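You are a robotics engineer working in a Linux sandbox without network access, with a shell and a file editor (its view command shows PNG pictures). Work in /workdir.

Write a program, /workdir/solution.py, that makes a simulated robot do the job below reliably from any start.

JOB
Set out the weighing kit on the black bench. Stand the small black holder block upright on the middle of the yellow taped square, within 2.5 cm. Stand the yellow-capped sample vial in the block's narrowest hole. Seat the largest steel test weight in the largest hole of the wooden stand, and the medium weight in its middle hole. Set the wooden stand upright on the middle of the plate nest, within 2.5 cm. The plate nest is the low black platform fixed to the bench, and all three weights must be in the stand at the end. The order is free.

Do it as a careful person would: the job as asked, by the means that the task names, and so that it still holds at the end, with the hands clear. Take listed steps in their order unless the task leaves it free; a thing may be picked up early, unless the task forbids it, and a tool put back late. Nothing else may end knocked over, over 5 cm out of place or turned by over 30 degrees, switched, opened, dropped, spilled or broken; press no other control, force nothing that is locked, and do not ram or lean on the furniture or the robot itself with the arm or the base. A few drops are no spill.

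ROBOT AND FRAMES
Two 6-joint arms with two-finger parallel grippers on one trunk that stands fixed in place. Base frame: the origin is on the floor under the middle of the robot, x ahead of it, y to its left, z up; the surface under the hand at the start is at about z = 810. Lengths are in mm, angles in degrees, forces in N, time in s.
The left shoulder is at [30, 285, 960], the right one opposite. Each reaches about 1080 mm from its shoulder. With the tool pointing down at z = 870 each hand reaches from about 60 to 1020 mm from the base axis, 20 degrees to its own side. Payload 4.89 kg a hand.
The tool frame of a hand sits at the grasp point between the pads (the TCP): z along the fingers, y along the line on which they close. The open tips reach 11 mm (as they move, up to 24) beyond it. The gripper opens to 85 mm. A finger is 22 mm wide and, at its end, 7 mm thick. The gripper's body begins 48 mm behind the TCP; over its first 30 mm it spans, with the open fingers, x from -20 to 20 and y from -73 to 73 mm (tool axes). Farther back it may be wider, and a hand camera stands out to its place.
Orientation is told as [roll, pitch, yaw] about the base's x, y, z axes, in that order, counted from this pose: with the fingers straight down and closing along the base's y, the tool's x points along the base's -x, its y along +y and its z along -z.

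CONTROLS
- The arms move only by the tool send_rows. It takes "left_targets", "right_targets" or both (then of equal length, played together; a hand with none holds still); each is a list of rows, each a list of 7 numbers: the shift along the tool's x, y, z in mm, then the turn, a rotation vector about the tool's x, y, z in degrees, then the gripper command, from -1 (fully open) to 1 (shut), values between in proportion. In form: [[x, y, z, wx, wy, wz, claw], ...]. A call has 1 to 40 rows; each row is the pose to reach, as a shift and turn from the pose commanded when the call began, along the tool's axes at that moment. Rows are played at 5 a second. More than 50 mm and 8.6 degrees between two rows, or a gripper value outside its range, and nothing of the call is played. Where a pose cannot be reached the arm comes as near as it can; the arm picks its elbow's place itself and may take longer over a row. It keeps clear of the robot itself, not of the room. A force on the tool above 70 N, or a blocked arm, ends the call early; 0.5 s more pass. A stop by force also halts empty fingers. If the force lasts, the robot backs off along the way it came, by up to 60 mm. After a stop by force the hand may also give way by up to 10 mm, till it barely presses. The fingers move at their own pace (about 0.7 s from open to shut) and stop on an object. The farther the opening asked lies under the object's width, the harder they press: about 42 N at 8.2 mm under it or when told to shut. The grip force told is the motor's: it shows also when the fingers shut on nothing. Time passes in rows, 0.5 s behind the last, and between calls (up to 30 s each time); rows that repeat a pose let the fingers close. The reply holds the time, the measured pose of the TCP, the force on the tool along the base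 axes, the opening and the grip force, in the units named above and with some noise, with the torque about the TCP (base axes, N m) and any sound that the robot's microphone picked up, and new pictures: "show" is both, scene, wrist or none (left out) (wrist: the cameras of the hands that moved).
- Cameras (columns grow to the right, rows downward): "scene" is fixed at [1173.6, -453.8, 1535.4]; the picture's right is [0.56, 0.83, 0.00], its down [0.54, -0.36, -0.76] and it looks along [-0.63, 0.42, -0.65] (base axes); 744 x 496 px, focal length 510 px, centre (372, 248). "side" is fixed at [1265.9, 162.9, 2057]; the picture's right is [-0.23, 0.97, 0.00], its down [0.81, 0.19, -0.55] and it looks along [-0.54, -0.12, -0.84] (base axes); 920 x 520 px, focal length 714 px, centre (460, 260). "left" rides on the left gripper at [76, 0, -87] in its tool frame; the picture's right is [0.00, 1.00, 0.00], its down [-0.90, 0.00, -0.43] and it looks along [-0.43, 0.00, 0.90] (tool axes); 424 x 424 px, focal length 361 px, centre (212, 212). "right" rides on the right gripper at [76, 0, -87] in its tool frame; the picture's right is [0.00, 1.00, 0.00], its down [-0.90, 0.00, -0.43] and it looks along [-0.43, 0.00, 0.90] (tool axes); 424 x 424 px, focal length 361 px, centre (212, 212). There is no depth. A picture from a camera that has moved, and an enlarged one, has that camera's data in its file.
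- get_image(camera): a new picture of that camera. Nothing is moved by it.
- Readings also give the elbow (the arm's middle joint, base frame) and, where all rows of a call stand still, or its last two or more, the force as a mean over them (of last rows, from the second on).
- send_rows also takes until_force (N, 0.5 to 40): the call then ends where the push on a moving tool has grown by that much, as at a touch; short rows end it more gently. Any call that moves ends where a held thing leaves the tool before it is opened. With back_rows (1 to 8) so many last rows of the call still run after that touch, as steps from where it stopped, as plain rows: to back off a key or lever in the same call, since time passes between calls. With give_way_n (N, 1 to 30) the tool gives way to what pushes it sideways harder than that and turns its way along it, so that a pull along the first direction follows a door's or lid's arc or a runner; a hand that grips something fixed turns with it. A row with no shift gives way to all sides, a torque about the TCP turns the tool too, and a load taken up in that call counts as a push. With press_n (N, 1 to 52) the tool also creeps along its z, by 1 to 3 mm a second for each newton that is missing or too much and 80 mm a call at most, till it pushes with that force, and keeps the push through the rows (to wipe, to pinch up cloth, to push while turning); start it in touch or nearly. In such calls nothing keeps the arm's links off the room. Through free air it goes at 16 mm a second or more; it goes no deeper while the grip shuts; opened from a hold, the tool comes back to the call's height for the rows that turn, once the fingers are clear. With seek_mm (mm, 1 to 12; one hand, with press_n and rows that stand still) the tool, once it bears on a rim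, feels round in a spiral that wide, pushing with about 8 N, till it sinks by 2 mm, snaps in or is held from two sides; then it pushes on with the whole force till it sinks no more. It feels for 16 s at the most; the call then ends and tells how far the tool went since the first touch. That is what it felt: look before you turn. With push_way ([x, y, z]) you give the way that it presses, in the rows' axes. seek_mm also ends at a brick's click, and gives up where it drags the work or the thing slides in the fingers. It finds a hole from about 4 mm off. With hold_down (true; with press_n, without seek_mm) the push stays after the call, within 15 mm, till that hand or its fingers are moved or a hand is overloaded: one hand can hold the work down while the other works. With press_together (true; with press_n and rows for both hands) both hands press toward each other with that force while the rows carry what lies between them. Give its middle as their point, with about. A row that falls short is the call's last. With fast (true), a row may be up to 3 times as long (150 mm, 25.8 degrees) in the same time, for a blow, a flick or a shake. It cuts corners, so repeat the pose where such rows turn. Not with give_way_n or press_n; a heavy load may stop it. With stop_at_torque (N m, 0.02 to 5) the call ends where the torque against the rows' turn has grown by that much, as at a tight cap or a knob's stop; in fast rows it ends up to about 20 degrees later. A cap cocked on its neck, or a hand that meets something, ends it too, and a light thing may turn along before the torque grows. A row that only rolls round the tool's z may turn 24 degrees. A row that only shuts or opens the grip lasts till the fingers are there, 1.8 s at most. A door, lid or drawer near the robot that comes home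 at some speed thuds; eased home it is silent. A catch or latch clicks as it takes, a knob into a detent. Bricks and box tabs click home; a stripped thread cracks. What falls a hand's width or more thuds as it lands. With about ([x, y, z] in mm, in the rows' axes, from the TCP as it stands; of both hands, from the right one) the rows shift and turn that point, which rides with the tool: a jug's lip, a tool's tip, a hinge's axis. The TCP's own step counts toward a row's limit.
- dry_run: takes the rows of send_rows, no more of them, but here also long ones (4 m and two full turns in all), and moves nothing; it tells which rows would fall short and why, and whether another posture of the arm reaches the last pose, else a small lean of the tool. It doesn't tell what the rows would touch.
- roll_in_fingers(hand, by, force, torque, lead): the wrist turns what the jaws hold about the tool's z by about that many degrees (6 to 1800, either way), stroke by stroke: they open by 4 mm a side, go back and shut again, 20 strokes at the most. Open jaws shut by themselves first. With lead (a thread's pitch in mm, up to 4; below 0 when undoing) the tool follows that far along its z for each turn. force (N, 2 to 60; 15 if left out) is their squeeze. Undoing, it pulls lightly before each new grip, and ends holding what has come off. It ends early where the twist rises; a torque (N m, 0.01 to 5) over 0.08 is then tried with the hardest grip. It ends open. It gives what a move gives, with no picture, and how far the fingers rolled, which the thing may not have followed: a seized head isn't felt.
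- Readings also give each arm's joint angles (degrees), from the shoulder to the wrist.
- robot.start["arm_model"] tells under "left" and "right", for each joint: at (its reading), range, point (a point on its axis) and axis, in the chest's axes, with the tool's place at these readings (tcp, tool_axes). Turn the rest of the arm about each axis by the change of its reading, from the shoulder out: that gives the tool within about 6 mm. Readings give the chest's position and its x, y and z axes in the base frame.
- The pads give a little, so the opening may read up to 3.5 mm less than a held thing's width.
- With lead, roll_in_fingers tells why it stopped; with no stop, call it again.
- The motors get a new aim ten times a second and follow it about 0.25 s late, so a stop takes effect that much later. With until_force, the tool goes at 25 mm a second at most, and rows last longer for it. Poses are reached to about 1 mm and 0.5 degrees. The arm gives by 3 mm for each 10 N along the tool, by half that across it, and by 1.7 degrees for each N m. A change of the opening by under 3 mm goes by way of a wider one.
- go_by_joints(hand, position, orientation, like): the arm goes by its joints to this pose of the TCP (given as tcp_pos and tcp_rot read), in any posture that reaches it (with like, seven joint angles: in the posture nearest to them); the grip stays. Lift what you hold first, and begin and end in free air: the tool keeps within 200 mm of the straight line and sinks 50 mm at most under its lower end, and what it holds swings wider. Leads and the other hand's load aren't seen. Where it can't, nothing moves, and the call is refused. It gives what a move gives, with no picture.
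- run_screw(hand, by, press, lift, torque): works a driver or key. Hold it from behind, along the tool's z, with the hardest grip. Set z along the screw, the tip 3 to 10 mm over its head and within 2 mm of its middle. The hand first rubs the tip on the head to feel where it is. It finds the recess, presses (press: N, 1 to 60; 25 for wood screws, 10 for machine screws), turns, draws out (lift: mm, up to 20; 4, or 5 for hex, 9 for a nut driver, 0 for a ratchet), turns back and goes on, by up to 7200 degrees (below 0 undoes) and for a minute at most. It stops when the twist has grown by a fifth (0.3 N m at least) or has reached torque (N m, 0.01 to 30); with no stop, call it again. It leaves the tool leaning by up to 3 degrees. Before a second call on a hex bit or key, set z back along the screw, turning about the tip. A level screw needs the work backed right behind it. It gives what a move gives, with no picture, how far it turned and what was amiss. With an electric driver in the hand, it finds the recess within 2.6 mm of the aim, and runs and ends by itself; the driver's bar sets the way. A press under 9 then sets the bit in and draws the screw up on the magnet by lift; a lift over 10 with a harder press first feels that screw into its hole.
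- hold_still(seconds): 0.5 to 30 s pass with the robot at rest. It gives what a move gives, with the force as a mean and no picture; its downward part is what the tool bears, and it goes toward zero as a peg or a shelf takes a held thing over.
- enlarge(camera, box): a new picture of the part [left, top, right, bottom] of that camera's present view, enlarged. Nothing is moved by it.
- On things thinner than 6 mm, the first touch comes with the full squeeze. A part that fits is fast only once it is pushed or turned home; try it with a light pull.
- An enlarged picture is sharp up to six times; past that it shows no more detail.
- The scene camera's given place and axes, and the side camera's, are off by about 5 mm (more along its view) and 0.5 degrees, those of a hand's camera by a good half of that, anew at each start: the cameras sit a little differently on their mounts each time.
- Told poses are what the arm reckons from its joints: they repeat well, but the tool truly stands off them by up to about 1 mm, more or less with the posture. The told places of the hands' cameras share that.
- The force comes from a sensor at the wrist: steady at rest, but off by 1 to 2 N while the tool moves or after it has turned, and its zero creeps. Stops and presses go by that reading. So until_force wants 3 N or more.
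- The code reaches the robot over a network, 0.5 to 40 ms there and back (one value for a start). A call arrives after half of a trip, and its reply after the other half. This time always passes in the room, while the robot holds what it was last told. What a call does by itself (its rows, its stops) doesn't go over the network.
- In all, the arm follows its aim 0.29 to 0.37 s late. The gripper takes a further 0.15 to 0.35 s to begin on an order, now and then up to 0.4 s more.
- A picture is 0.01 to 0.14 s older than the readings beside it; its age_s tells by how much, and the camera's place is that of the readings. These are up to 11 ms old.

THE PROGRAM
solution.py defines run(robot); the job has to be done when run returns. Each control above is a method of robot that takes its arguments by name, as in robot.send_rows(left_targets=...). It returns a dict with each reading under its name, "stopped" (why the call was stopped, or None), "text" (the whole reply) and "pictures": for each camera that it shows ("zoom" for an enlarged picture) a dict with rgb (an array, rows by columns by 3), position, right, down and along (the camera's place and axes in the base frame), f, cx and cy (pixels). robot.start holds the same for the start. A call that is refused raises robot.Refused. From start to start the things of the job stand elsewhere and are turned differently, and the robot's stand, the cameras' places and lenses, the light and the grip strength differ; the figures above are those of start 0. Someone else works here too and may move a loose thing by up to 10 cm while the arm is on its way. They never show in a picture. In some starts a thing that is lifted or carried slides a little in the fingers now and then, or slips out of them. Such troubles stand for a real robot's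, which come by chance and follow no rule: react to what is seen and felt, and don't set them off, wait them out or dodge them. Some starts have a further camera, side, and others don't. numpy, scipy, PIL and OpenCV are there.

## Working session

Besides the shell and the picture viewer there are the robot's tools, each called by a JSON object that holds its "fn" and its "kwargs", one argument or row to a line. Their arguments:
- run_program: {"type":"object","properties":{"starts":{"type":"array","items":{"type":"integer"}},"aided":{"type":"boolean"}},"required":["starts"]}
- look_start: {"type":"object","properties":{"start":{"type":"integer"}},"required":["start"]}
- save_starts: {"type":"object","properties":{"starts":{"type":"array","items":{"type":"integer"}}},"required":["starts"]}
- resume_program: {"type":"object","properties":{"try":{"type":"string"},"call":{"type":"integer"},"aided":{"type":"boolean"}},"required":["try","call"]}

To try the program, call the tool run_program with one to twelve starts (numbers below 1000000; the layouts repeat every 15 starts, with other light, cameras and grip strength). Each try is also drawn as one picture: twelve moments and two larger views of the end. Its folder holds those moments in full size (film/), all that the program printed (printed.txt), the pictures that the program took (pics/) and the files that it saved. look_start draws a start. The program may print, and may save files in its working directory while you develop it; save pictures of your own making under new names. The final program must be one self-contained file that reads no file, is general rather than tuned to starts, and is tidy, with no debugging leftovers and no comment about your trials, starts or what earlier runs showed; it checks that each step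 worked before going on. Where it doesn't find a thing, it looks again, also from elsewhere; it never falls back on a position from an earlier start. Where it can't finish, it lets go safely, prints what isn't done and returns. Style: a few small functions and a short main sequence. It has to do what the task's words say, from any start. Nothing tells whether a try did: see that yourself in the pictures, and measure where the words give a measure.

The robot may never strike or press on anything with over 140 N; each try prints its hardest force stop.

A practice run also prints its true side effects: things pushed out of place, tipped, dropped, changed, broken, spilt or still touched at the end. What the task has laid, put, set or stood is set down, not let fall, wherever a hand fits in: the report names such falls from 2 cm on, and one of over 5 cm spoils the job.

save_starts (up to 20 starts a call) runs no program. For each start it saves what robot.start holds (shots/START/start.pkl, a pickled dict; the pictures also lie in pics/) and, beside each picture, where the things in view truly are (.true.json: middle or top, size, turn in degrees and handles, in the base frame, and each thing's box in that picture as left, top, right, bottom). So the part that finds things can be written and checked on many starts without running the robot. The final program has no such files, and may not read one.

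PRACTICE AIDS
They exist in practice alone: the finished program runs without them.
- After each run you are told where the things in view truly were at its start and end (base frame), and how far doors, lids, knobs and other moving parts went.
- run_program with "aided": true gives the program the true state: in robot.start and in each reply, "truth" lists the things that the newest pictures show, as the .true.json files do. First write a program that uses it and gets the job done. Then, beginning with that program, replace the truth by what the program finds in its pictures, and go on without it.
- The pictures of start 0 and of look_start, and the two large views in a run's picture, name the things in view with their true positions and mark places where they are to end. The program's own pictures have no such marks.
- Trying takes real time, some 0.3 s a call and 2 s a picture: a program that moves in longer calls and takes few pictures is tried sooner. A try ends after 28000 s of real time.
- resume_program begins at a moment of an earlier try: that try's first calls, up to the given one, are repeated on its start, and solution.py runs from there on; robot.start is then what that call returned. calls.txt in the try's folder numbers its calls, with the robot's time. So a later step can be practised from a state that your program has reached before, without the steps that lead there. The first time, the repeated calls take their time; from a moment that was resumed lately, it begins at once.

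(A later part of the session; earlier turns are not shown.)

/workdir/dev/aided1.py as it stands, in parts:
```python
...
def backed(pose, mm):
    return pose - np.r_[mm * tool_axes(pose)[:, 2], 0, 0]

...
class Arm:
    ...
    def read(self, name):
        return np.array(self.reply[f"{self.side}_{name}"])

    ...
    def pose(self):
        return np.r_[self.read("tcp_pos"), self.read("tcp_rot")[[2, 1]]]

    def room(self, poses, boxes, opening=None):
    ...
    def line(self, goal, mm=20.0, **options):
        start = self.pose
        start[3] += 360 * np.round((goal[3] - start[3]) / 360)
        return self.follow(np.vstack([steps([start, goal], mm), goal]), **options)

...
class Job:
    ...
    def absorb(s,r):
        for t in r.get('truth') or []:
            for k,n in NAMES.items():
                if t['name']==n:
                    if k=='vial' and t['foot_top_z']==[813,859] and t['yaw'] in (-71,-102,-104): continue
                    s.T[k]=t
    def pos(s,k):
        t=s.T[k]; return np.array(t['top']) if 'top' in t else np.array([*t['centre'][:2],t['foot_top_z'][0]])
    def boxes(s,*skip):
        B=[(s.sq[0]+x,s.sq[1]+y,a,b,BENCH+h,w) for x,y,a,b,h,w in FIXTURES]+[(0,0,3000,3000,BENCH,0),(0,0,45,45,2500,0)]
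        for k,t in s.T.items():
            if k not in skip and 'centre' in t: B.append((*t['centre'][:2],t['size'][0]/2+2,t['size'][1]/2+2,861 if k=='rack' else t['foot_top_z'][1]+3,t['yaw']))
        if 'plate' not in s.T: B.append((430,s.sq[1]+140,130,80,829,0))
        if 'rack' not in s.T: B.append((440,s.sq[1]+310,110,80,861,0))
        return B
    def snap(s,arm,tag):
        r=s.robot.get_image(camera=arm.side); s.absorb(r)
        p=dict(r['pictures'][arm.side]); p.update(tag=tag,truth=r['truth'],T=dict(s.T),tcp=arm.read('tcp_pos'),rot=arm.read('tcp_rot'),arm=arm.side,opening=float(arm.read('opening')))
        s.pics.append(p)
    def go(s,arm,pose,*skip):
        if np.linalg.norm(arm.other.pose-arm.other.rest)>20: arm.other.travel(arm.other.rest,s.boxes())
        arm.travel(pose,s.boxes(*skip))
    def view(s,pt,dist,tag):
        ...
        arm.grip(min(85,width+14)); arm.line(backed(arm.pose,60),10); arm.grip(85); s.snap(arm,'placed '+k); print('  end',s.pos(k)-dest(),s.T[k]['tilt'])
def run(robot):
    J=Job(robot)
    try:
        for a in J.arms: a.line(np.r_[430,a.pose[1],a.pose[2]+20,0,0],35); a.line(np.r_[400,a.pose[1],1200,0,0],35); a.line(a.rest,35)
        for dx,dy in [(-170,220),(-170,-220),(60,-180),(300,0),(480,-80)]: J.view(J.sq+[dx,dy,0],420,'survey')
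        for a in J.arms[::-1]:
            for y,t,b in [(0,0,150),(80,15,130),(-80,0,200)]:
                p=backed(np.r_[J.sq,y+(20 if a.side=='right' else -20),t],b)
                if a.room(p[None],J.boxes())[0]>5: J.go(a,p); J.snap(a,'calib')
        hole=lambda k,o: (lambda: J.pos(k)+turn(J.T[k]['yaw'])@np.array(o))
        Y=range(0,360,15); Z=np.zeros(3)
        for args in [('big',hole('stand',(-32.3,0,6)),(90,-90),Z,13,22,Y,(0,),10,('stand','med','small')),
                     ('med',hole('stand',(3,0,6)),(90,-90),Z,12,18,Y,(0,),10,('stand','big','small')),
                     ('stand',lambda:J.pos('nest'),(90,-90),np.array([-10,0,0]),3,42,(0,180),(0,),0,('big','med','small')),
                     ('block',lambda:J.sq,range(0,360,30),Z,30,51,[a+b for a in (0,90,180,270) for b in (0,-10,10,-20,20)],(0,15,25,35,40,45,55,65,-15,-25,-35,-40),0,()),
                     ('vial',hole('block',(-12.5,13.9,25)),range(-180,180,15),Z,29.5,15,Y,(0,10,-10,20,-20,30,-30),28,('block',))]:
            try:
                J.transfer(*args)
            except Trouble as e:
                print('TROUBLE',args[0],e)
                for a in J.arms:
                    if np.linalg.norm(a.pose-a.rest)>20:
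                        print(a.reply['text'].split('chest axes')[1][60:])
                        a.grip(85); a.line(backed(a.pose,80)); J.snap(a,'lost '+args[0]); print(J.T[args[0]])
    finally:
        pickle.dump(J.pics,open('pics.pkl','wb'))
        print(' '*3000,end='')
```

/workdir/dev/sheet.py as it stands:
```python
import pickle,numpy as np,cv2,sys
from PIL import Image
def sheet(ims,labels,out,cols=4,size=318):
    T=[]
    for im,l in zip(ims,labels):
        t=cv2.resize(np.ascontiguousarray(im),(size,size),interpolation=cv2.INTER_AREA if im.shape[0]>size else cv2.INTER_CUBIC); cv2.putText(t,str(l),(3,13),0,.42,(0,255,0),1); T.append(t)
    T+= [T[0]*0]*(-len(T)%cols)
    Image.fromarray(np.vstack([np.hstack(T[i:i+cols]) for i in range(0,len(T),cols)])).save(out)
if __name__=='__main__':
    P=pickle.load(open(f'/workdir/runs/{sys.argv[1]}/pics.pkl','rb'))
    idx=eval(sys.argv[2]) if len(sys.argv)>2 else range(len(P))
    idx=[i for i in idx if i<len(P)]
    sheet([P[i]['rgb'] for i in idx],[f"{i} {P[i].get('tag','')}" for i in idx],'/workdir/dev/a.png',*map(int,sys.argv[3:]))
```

View /workdir/dev/a.png

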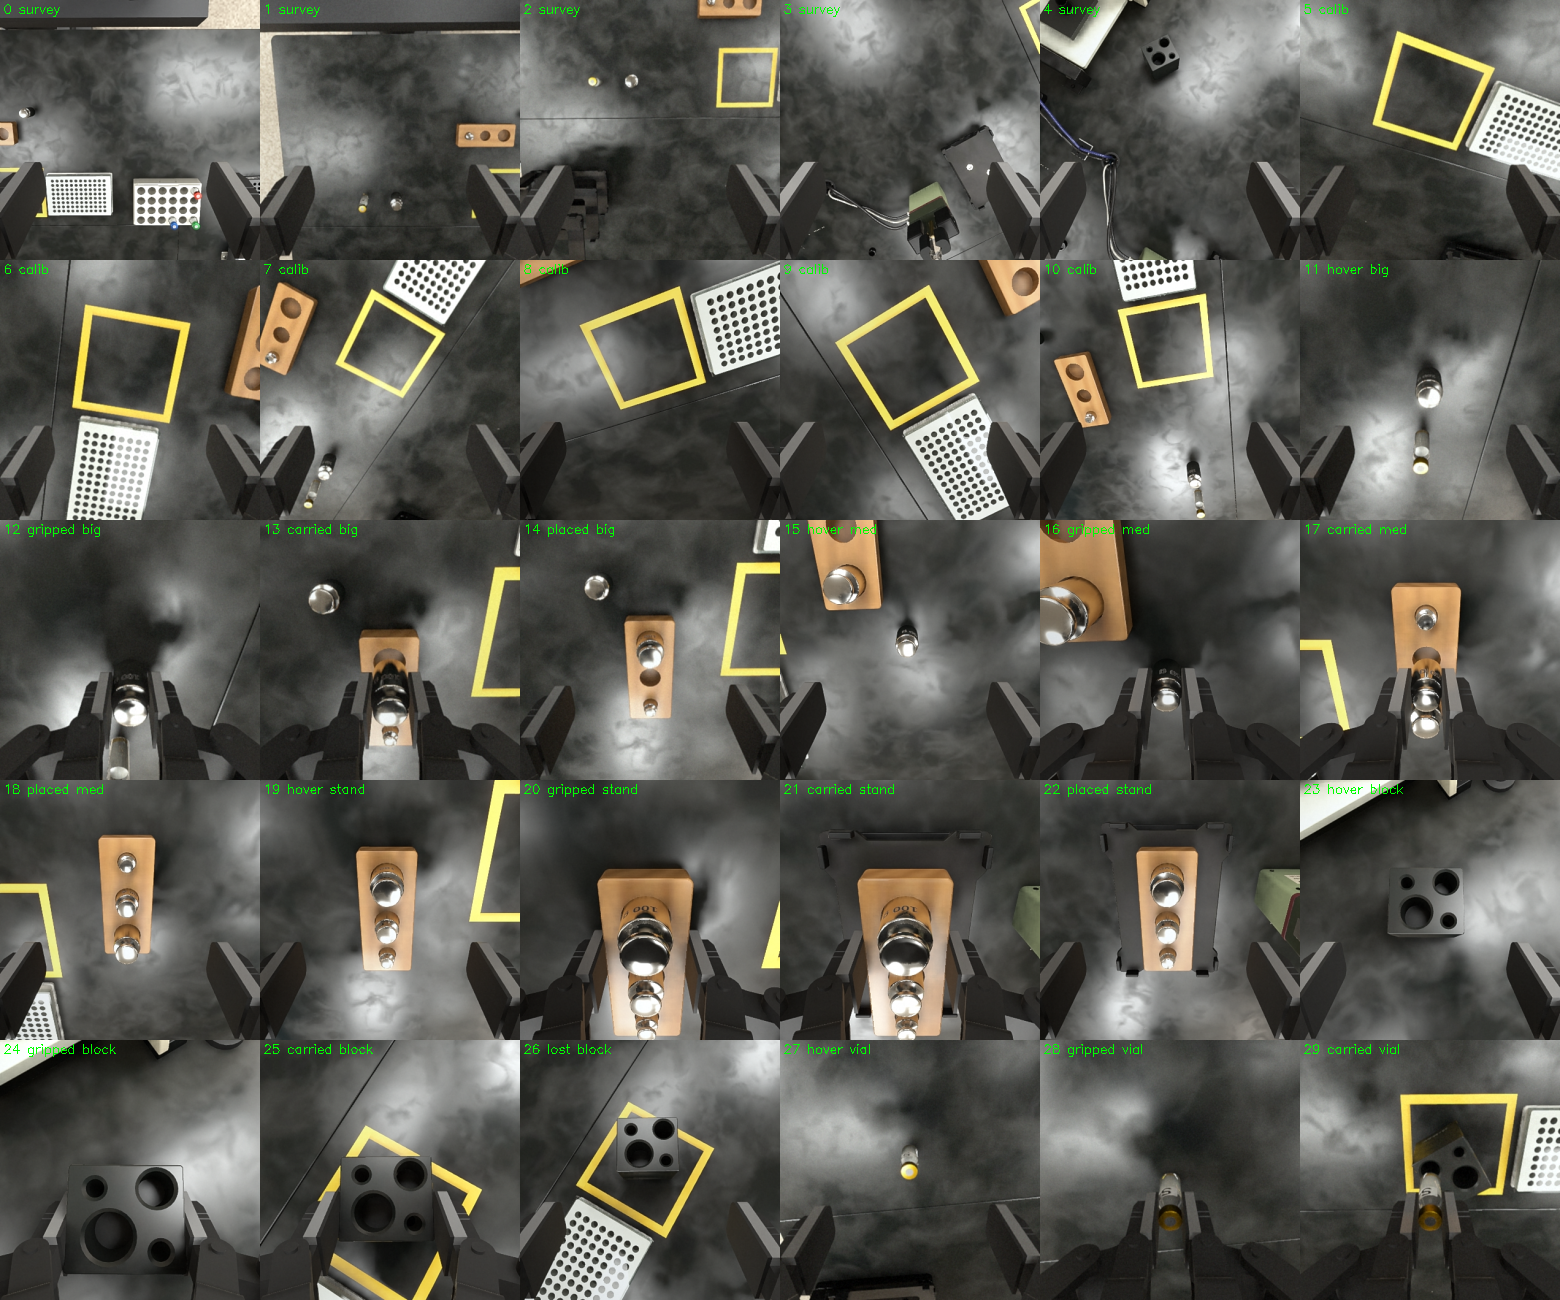

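View /workdir/start0/pics/000_side.png

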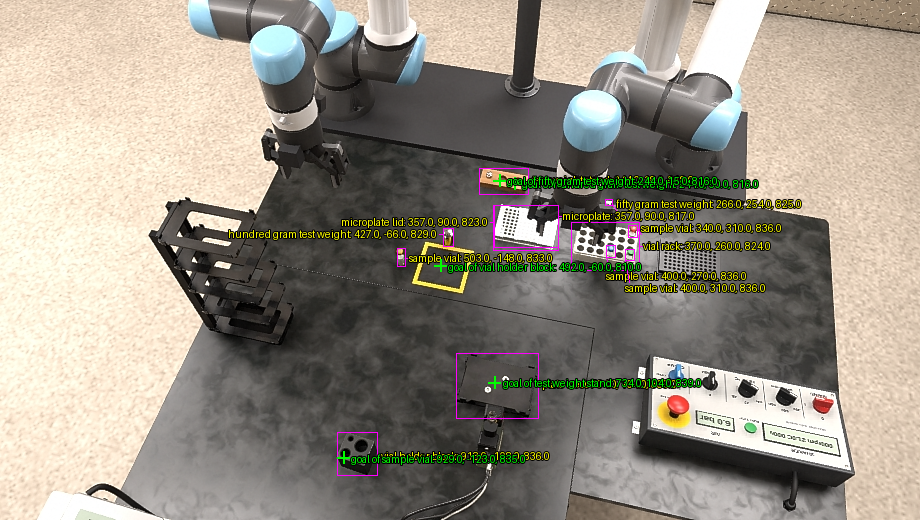

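```bash
cd /workdir; python3 - <<'E'
s=open('dev/aided1.py').read()
s=s[:s.index('def run(robot):')]+'''
def zoom(J,arm,k,tag):
    p=J.pics[-1] if 'zoom' not in J.pics[-1]['tag'] else J.full
    J.full=p
    t=J.T[k]; c=np.array(t.get('centre',t.get('top')),float); l=np.array([p['right'],p['down'],p['along']])@(c-p['position'])
    u=np.array([p['cx'],p['cy']])+p['f']*l[:2]/l[2]; h=max(36,p['f']*(np.linalg.norm(t['size'])/2+6)/l[2]) if 'size' in t and len(t['size'])==3 else p['f']*90/l[2]
    if u.min()<15 or u.max()>409 or (u[1]>262 and abs(u[0]-212)>118): return
    h=min(h,212); u=u.clip(h,424-h)
    r=J.robot.enlarge(camera=arm.side,box=[int(v) for v in np.r_[u-h,u+h]]); J.absorb(r)
    q=dict(r['pictures']['zoom']); q.update(tag='zoom '+tag+' '+k,T=dict(J.T),tcp=arm.read('tcp_pos'),rot=arm.read('tcp_rot'),arm=arm.side,opening=float(arm.read('opening')))
    J.pics.append(q)
def run(robot):
    J=Job(robot)
    A=lambda: [a for a in J.arms if a.side==J.pics[-1]['arm']][0]
    try:
        for a in J.arms: a.line(np.r_[430,a.pose[1],a.pose[2]+20,0,0],35); a.line(np.r_[400,a.pose[1],1200,0,0],35); a.line(a.rest,35)
        r=robot.get_image(camera='scene'); J.absorb(r); q=dict(r['pictures']['scene']); q.update(tag='scene',T=dict(J.T),arm='scene'); J.pics.append(q)
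        for a in J.arms: J.snap(a,'rest')
        for dx,dy in [(-170,220),(-170,0),(-170,-220),(60,-180),(260,120),(480,-80)]:
            J.view(J.sq+[dx,dy,0],420,'survey')
            for k in ('big','med','vial','block','stand','nest'):
                if k in J.T: zoom(J,A(),k,'survey')
        for a in J.arms[::-1]:
            for y,t,b in [(0,0,150),(80,15,130),(-80,0,200)]:
                p=backed(np.r_[J.sq,y+(20 if a.side=='right' else -20),t],b)
                if a.room(p[None],J.boxes())[0]>5: J.go(a,p); J.snap(a,'calib'); zoom(J,a,'square','calib')
        for k,z in (('big',37),('med',36),('vial',48)):
            J.view(J.pos(k),280,'over '+k); a=A(); zoom(J,a,k,'over')
            for y in (-80,0,100):
                p=np.r_[J.pos(k)+[0,0,z+60],y,0]
                if a.room(p[None],J.boxes())[0]>5: J.go(a,p); J.snap(a,'hover '+k); zoom(J,a,k,'hover')
    finally:
        pickle.dump(J.pics,open('pics.pkl','wb'))
        print(' '*3000,end='')
'''
open('dev/collect1.py','w').write(s); open('solution.py','w').write(s)
E
```

```text
(no output)
```

{"fn": "run_program", "kwargs": {
  "starts": [15,16,17,18,19,13],
  "aided": true
}}

```text
start 15: the program ran to its end; ended at 113 s after 88 calls; force stops 0; side effects: none; picture: runs/006_start15/film.png
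truly, at the start (base frame, mm): vial holder block middle [918.0, -108.0, 836.0], turned 175.0 degrees; yellow taped square top [492.0, -60.0, 810.0], turned -90.0 degrees; sample vial middle [503.0, -148.0, 833.0], turned -126.0 degrees; holder block narrow hole top [929.0, -123.0, 835.0], turned 175.0 degrees; hundred gram test weight middle [427.0, -66.0, 829.0], turned 64.0 degrees; 100 gram hole of the stand top [244.0, 50.0, 816.0], turned -90.0 degrees; fifty gram test weight middle [266.0, 254.0, 825.0], turned -52.0 degrees; 50 gram hole of the stand top [244.0, 15.0, 816.0], turned -90.0 degrees; test weight stand middle [244.0, 18.0, 818.0], turned -90.0 degrees; plate nest top [735.0, 103.0, 839.0], turned -90.0 degrees; clamp valve middle [655.0, 418.0, 862.0], turned to 0.0 degrees (shut 0.0, open 90.0); sample vial middle [400.0, 270.0, 836.0], turned -71.0 degrees; sample vial middle [400.0, 310.0, 836.0], turned -102.0 degrees; emergency stop middle [731.0, 415.0, 899.0], slid to 0.0 (shut 0.0, open 6.0); vial rack middle [370.0, 260.0, 824.0], turned -90.0 degrees; air pump switch middle [655.0, 478.0, 862.0], turned to 0.0 degrees (shut 0.0, open 90.0)
truly, at the end (base frame, mm): vial holder block middle [918.0, -108.0, 836.0], turned 175.0 degrees; yellow taped square top [492.0, -60.0, 810.0], turned -90.0 degrees; sample vial middle [503.0, -148.0, 833.0], turned -126.0 degrees; holder block narrow hole top [929.0, -123.0, 835.0], turned 175.0 degrees; hundred gram test weight middle [427.0, -66.0, 829.0], turned 64.0 degrees; 100 gram hole of the stand top [244.0, 50.0, 816.0], turned -90.0 degrees; fifty gram test weight middle [266.0, 254.0, 825.0], turned -52.0 degrees; 50 gram hole of the stand top [244.0, 15.0, 816.0], turned -90.0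 degrees; test weight stand middle [244.0, 18.0, 818.0], turned -90.0 degrees; plate nest top [735.0, 103.0, 839.0], turned -90.0 degrees; microplate lid middle [357.0, 90.0, 823.0], turned -90.0 degrees; microplate middle [357.0, 90.0, 817.0], turned -90.0 degrees; twenty gram test weight middle [244.0, -16.0, 827.0], turned -90.0 degrees; front clamp jaw middle [830.0, 113.0, 925.0], slid to -1.1 (shut -1.0, open 3.0); glass vial middle [851.0, 113.0, 962.0], turned -60.0 degrees; sample vial middle [400.0, 270.0, 836.0], turned -71.0 degrees
truly, parts that move: clamp valve turns from 0 (shut) to 90 (open) degrees: 0 at the start, 0 to 0 on the way, 0 at the end; emergency stop slides from 0 (shut) to 6 (open) mm: 0 at the start, 0 to 0 on the way, 0 at the end; air pump switch turns from 0 (shut) to 90 (open) degrees: 0 at the start, 0 to 0 on the way, 0 at the end; front clamp jaw slides from -1 (shut) to 3 (open) mm: -1.1 at the start, -1.1 to -1.1 on the way, -1.1 at the end; rear clamp jaw slides from -1 (shut) to 3 (open) mm: -1.1 at the start, -1.1 to -1.1 on the way, -1.1 at the end

start 16: the program ran to its end; ended at 109 s after 87 calls; force stops 0; side effects: none; picture: runs/006_start16/film.png
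truly, at the start (base frame, mm): vial holder block middle [864.0, -151.0, 836.0], turned 40.0 degrees; yellow taped square top [492.0, -10.0, 810.0], turned -90.0 degrees; sample vial middle [499.0, -196.0, 833.0], turned -36.0 degrees; holder block narrow hole top [846.0, -149.0, 835.0], turned 40.0 degrees; hundred gram test weight middle [425.0, -70.0, 829.0], turned -21.0 degrees; 100 gram hole of the stand top [272.0, 24.0, 816.0], turned -90.0 degrees; fifty gram test weight middle [351.0, 152.0, 825.0], turned 88.0 degrees; 50 gram hole of the stand top [272.0, -11.0, 816.0], turned -90.0 degrees; test weight stand middle [272.0, -8.0, 818.0], turned -90.0 degrees; plate nest top [735.0, 153.0, 839.0], turned -90.0 degrees; sample vial middle [535.0, 291.0, 836.0], turned -71.0 degrees; microplate lid middle [492.0, 111.0, 823.0], turned -90.0 degrees; vial rack middle [505.0, 281.0, 824.0], turned -90.0 degrees; microplate middle [492.0, 111.0, 817.0], turned -90.0 degrees; sample vial middle [535.0, 331.0, 836.0], turned -102.0 degrees; sample vial middle [475.0, 331.0, 836.0], turned -104.0 degrees
truly, at the end (base frame, mm): vial holder block middle [864.0, -151.0, 836.0], turned 40.0 degrees; yellow taped square top [492.0, -10.0, 810.0], turned -90.0 degrees; sample vial middle [499.0, -196.0, 833.0], turned -36.0 degrees; holder block narrow hole top [846.0, -149.0, 835.0], turned 40.0 degrees; hundred gram test weight middle [425.0, -70.0, 829.0], turned -21.0 degrees; 100 gram hole of the stand top [272.0, 24.0, 816.0], turned -90.0 degrees; fifty gram test weight middle [351.0, 152.0, 825.0], turned 88.0 degrees; 50 gram hole of the stand top [272.0, -11.0, 816.0], turned -90.0 degrees; test weight stand middle [272.0, -8.0, 818.0], turned -90.0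 degrees; plate nest top [735.0, 153.0, 839.0], turned -90.0 degrees; microplate lid middle [492.0, 111.0, 823.0], turned -90.0 degrees; microplate middle [492.0, 111.0, 817.0], turned -90.0 degrees
truly, parts that move: front clamp jaw slides from -1 (shut) to 3 (open) mm: -1.1 at the start, -1.1 to -1.1 on the way, -1.1 at the end; rear clamp jaw slides from -1 (shut) to 3 (open) mm: -1.1 at the start, -1.1 to -1.1 on the way, -1.1 at the end

start 17: the program ran to its end; ended at 114 s after 88 calls; force stops 0; side effects: none; picture: runs/006_start17/film.png
truly, at the start (base frame, mm): vial holder block middle [819.0, 8.0, 836.0], turned -56.0 degrees; yellow taped square top [492.0, 40.0, 810.0], turned -90.0 degrees; sample vial middle [284.0, -244.0, 833.0], turned 163.0 degrees; holder block narrow hole top [823.0, 26.0, 835.0], turned -56.0 degrees; hundred gram test weight middle [429.0, -1.0, 829.0], turned 160.0 degrees; 100 gram hole of the stand top [253.0, 97.0, 816.0], turned -90.0 degrees; fifty gram test weight middle [262.0, 246.0, 825.0], turned 141.0 degrees; 50 gram hole of the stand top [253.0, 62.0, 816.0], turned -90.0 degrees; test weight stand middle [253.0, 65.0, 818.0], turned -90.0 degrees; plate nest top [734.0, 204.0, 839.0], turned -90.0 degrees; glass vial middle [851.0, 213.0, 962.0], turned -60.0 degrees; front clamp jaw middle [830.0, 213.0, 925.0], slid to -1.1 (shut -1.0, open 3.0); sample vial middle [480.0, 370.0, 836.0], turned -71.0 degrees; sample vial middle [480.0, 410.0, 836.0], turned -102.0 degrees; rear clamp jaw middle [873.0, 213.0, 925.0], slid to -1.1 (shut -1.0, open 3.0); emergency stop middle [731.0, 515.0, 899.0], slid to 0.0 (shut 0.0, open 6.0)
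truly, at the end (base frame, mm): vial holder block middle [819.0, 8.0, 836.0], turned -56.0 degrees; yellow taped square top [492.0, 40.0, 810.0], turned -90.0 degrees; sample vial middle [284.0, -244.0, 833.0], turned 163.0 degrees; holder block narrow hole top [823.0, 26.0, 835.0], turned -56.0 degrees; hundred gram test weight middle [429.0, -1.0, 829.0], turned 160.0 degrees; 100 gram hole of the stand top [253.0, 97.0, 816.0], turned -90.0 degrees; fifty gram test weight middle [262.0, 246.0, 825.0], turned 141.0 degrees; 50 gram hole of the stand top [253.0, 62.0, 816.0], turned -90.0 degrees; test weight stand middle [253.0, 65.0, 818.0], turned -90.0 degrees; plate nest top [734.0, 204.0, 839.0], turned -90.0 degrees; twenty gram test weight middle [253.0, 31.0, 827.0], turned -90.0 degrees
truly, parts that move: front clamp jaw slides from -1 (shut) to 3 (open) mm: -1.1 at the start, -1.1 to -1.1 on the way, -1.1 at the end; rear clamp jaw slides from -1 (shut) to 3 (open) mm: -1.1 at the start, -1.1 to -1.1 on the way, -1.1 at the end; emergency stop slides from 0 (shut) to 6 (open) mm: 0 at the start, 0 to 0 on the way, 0 at the end

start 18: the program ran to its end; ended at 114 s after 89 calls; force stops 0; side effects: none; picture: runs/006_start18/film.png
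truly, at the start (base frame, mm): vial holder block middle [787.0, -50.0, 836.0], turned -167.0 degrees; yellow taped square top [492.0, 40.0, 810.0], turned -90.0 degrees; sample vial middle [452.0, -78.0, 833.0], turned -65.0 degrees; holder block narrow hole top [802.0, -60.0, 835.0], turned -167.0 degrees; hundred gram test weight middle [317.0, -164.0, 829.0], turned -162.0 degrees; 100 gram hole of the stand top [279.0, 19.0, 816.0], turned -90.0 degrees; fifty gram test weight middle [258.0, 205.0, 825.0], turned -62.0 degrees; 50 gram hole of the stand top [279.0, -16.0, 816.0], turned -90.0 degrees; test weight stand middle [279.0, -13.0, 818.0], turned -90.0 degrees; plate nest top [735.0, 203.0, 839.0], turned -90.0 degrees; microplate lid middle [408.0, 190.0, 823.0], turned -90.0 degrees; microplate middle [408.0, 190.0, 817.0], turned -90.0 degrees; sample vial middle [451.0, 370.0, 836.0], turned -71.0 degrees; vial rack middle [421.0, 360.0, 824.0], turned -90.0 degrees; sample vial middle [451.0, 410.0, 836.0], turned -102.0 degrees; front clamp jaw middle [830.0, 213.0, 925.0], slid to -1.1 (shut -1.0, open 3.0)
truly, at the end (base frame, mm): vial holder block middle [787.0, -50.0, 836.0], turned -167.0 degrees; yellow taped square top [492.0, 40.0, 810.0], turned -90.0 degrees; sample vial middle [452.0, -78.0, 833.0], turned -65.0 degrees; holder block narrow hole top [802.0, -60.0, 835.0], turned -167.0 degrees; hundred gram test weight middle [317.0, -164.0, 829.0], turned -162.0 degrees; 100 gram hole of the stand top [279.0, 19.0, 816.0], turned -90.0 degrees; fifty gram test weight middle [258.0, 205.0, 825.0], turned -62.0 degrees; 50 gram hole of the stand top [279.0, -16.0, 816.0], turned -90.0 degrees; test weight stand middle [279.0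, -13.0, 818.0], turned -90.0 degrees; plate nest top [735.0, 203.0, 839.0], turned -90.0 degrees; microplate lid middle [408.0, 190.0, 823.0], turned -90.0 degrees; microplate middle [408.0, 190.0, 817.0], turned -90.0 degrees; vial rack middle [421.0, 360.0, 824.0], turned -90.0 degrees
truly, parts that move: front clamp jaw slides from -1 (shut) to 3 (open) mm: -1.1 at the start, -1.1 to -1.1 on the way, -1.1 at the end; rear clamp jaw slides from -1 (shut) to 3 (open) mm: -1.1 at the start, -1.1 to -1.1 on the way, -1.1 at the end

start 19: the program ran to its end; ended at 115 s after 87 calls; force stops 0; side effects: none; picture: runs/006_start19/film.png
truly, at the start (base frame, mm): vial holder block middle [944.0, -114.0, 836.0], turned 139.0 degrees; yellow taped square top [492.0, 90.0, 810.0], turned -90.0 degrees; sample vial middle [448.0, -286.0, 833.0], turned -127.0 degrees; holder block narrow hole top [944.0, -133.0, 835.0], turned 139.0 degrees; hundred gram test weight middle [372.0, -2.0, 829.0], turned -79.0 degrees; 100 gram hole of the stand top [314.0, 117.0, 816.0], turned -90.0 degrees; fifty gram test weight middle [228.0, 175.0, 825.0], turned -32.0 degrees; 50 gram hole of the stand top [314.0, 82.0, 816.0], turned -90.0 degrees; test weight stand middle [314.0, 85.0, 818.0], turned -90.0 degrees; plate nest top [735.0, 253.0, 839.0], turned -90.0 degrees; glass vial middle [851.0, 263.0, 962.0], turned -60.0 degrees; front clamp jaw middle [830.0, 263.0, 925.0], slid to -1.1 (shut -1.0, open 3.0); rear clamp jaw middle [873.0, 263.0, 925.0], slid to -1.1 (shut -1.0, open 3.0); sample vial middle [455.0, 420.0, 836.0], turned -71.0 degrees; emergency stop middle [731.0, 565.0, 899.0], slid to 0.0 (shut 0.0, open 6.0); sample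 vial middle [455.0, 460.0, 836.0], turned -102.0 degrees
truly, at the end (base frame, mm): vial holder block middle [944.0, -114.0, 836.0], turned 139.0 degrees; yellow taped square top [492.0, 90.0, 810.0], turned -90.0 degrees; sample vial middle [448.0, -286.0, 833.0], turned -127.0 degrees; holder block narrow hole top [944.0, -133.0, 835.0], turned 139.0 degrees; hundred gram test weight middle [372.0, -2.0, 829.0], turned -79.0 degrees; 100 gram hole of the stand top [314.0, 117.0, 816.0], turned -90.0 degrees; fifty gram test weight middle [228.0, 175.0, 825.0], turned -32.0 degrees; 50 gram hole of the stand top [314.0, 82.0, 816.0], turned -90.0 degrees; test weight stand middle [314.0, 85.0, 818.0], turned -90.0 degrees; plate nest top [735.0, 253.0, 839.0], turned -90.0 degrees; twenty gram test weight middle [314.0, 51.0, 827.0], turned -90.0 degrees
truly, parts that move: front clamp jaw slides from -1 (shut) to 3 (open) mm: -1.1 at the start, -1.1 to -1.1 on the way, -1.1 at the end; rear clamp jaw slides from -1 (shut) to 3 (open) mm: -1.1 at the start, -1.1 to -1.1 on the way, -1.1 at the end; emergency stop slides from 0 (shut) to 6 (open) mm: 0 at the start, 0 to 0 on the way, 0 at the end

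start 13: the program ran to its end; ended at 110 s after 88 calls; force stops 0; side effects: none; picture: runs/006_start13/film.png
truly, at the start (base frame, mm): vial holder block middle [774.0, -102.0, 836.0], turned 114.0 degrees; yellow taped square top [492.0, -10.0, 810.0], turned -90.0 degrees; sample vial middle [603.0, -110.0, 833.0], turned -19.0 degrees; holder block narrow hole top [767.0, -119.0, 835.0], turned 114.0 degrees; hundred gram test weight middle [287.0, -32.0, 829.0], turned 162.0 degrees; 100 gram hole of the stand top [226.0, 87.0, 816.0], turned -90.0 degrees; fifty gram test weight middle [253.0, 190.0, 825.0], turned 62.0 degrees; 50 gram hole of the stand top [226.0, 52.0, 816.0], turned -90.0 degrees; test weight stand middle [226.0, 55.0, 818.0], turned -90.0 degrees; plate nest top [734.0, 154.0, 839.0], turned -90.0 degrees; emergency stop middle [731.0, 465.0, 899.0], slid to 0.0 (shut 0.0, open 6.0); clamp valve middle [655.0, 468.0, 862.0], turned to 0.0 degrees (shut 0.0, open 90.0); air pump switch middle [655.0, 528.0, 862.0], turned to 0.0 degrees (shut 0.0, open 90.0); glass vial middle [851.0, 163.0, 962.0], turned -60.0 degrees; sample vial middle [482.0, 360.0, 836.0], turned -102.0 degrees; front clamp jaw middle [830.0, 163.0, 925.0], slid to -1.1 (shut -1.0, open 3.0)
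truly, at the end (base frame, mm): vial holder block middle [774.0, -102.0, 836.0], turned 114.0 degrees; yellow taped square top [492.0, -10.0, 810.0], turned -90.0 degrees; sample vial middle [603.0, -110.0, 833.0], turned -19.0 degrees; holder block narrow hole top [767.0, -119.0, 835.0], turned 114.0 degrees; hundred gram test weight middle [287.0, -32.0, 829.0], turned 162.0 degrees; 100 gram hole of the stand top [226.0, 87.0, 816.0], turned -90.0 degrees; fifty gram test weight middle [253.0, 190.0, 825.0], turned 62.0 degrees; 50 gram hole of the stand top [226.0, 52.0, 816.0], turned -90.0 degrees; test weight stand middle [226.0, 55.0, 818.0], turned -90.0 degrees; plate nest top [734.0, 154.0, 839.0], turned -90.0 degrees; microplate lid middle [439.0, 140.0, 823.0], turned -90.0 degrees; microplate middle [439.0, 140.0, 817.0], turned -90.0 degrees; front clamp jaw middle [830.0, 163.0, 925.0], slid to -1.1 (shut -1.0, open 3.0); glass vial middle [851.0, 163.0, 962.0], turned -60.0 degrees; vial clamp module middle [858.0, 163.0, 875.0], turned -90.0 degrees; rear clamp jaw middle [873.0, 163.0, 925.0], slid to -1.1 (shut -1.0, open 3.0)
truly, parts that move: emergency stop slides from 0 (shut) to 6 (open) mm: 0 at the start, 0 to 0 on the way, 0 at the end; clamp valve turns from 0 (shut) to 90 (open) degrees: 0 at the start, 0 to 0 on the way, 0 at the end; air pump switch turns from 0 (shut) to 90 (open) degrees: 0 at the start, 0 to 0 on the way, 0 at the end; front clamp jaw slides from -1 (shut) to 3 (open) mm: -1.1 at the start, -1.1 to -1.1 on the way, -1.1 at the end; rear clamp jaw slides from -1 (shut) to 3 (open) mm: -1.1 at the start, -1.1 to -1.1 on the way, -1.1 at the end
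```

```bash
cd /workdir/dev; cat > t.py <<'E'
import pickle,glob,sys
from sheet import sheet
I=[];L=[]
for f in sorted(glob.glob('../runs/006_*/pics.pkl')):
    P=pickle.load(open(f,'rb'))
    for k in ('big','med','vial'):
        for tag in ('survey','over','hover'):
            c=[(i,p) for i,p in enumerate(P) if p['tag']==f'zoom {tag} {k}']
            i,p=c[0] if c else (0,P[0]); I.append(p['rgb']); L.append(f"{f[17:-9]} {i} {tag} {p['f']:.0f}")
sheet(I,L,'a.png',9,200)
E
python3 t.py
```

```text
(no output)
```

View /workdir/dev/a.png

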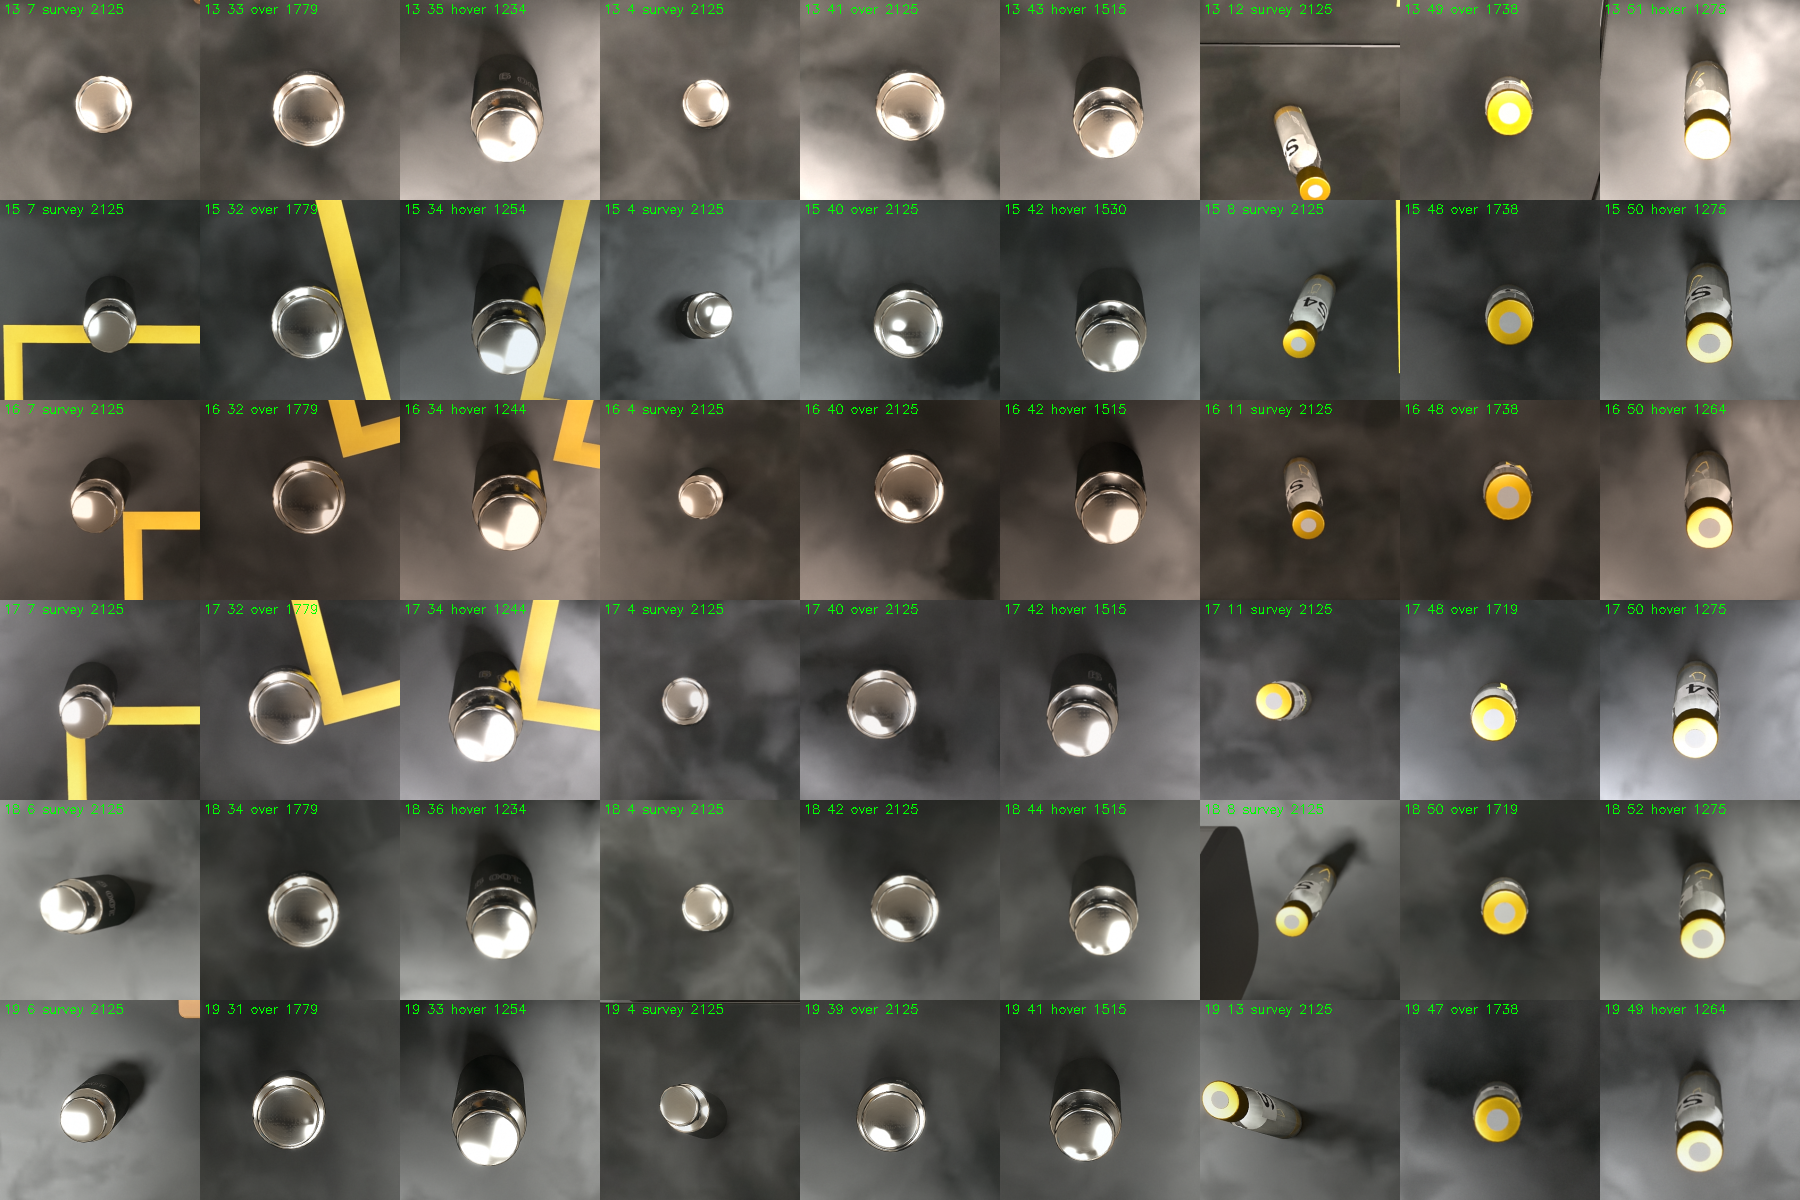

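```bash
cd /workdir/dev; cat > t.py <<'E'
import pickle,glob,sys,numpy as np
from sheet import sheet
I=[];L=[]
P=pickle.load(open('../runs/006_start18/pics.pkl','rb'))
print([(i,p['tag']) for i,p in enumerate(P)][:30])
for i in (36,44,52): I.append(P[i]['rgb'][40:400,32:392]); L.append(i)
for i,p in enumerate(P):
    if p['tag'] in('rest','zoom survey stand','zoom survey block','zoom survey nest'): I.append(p['rgb']); L.append(p['tag'])
P=pickle.load(open('../runs/004_start9/pics.pkl','rb'))
for i in (19,20): I.append(P[i]['rgb']); L.append(i)
for s in (6,12,14):
    P=pickle.load(open(f'../runs/005_start{s}/pics.pkl','rb'))
    for i,p in enumerate(P):
        if p['tag']=='lost med': I.append(p['rgb']); L.append(f'{s} {i}')
sheet(I,L,'a.png',5,360)
E
python3 t.py
```

```text
[(0, 'scene'), (1, 'rest'), (2, 'rest'), (3, 'survey'), (4, 'zoom survey med'), (5, 'survey'), (6, 'zoom survey big'), (7, 'zoom survey med'), (8, 'zoom survey vial'), (9, 'zoom survey stand'), (10, 'survey'), (11, 'zoom survey big'), (12, 'zoom survey vial'), (13, 'zoom survey stand'), (14, 'survey'), (15, 'zoom survey vial'), (16, 'zoom survey block'), (17, 'survey'), (18, 'zoom survey block'), (19, 'zoom survey nest'), (20, 'survey'), (21, 'calib'), (22, 'zoom calib square'), (23, 'calib'), (24, 'zoom calib square'), (25, 'calib'), (26, 'zoom calib square'), (27, 'calib'), (28, 'zoom calib square'), (29, 'calib')]
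```

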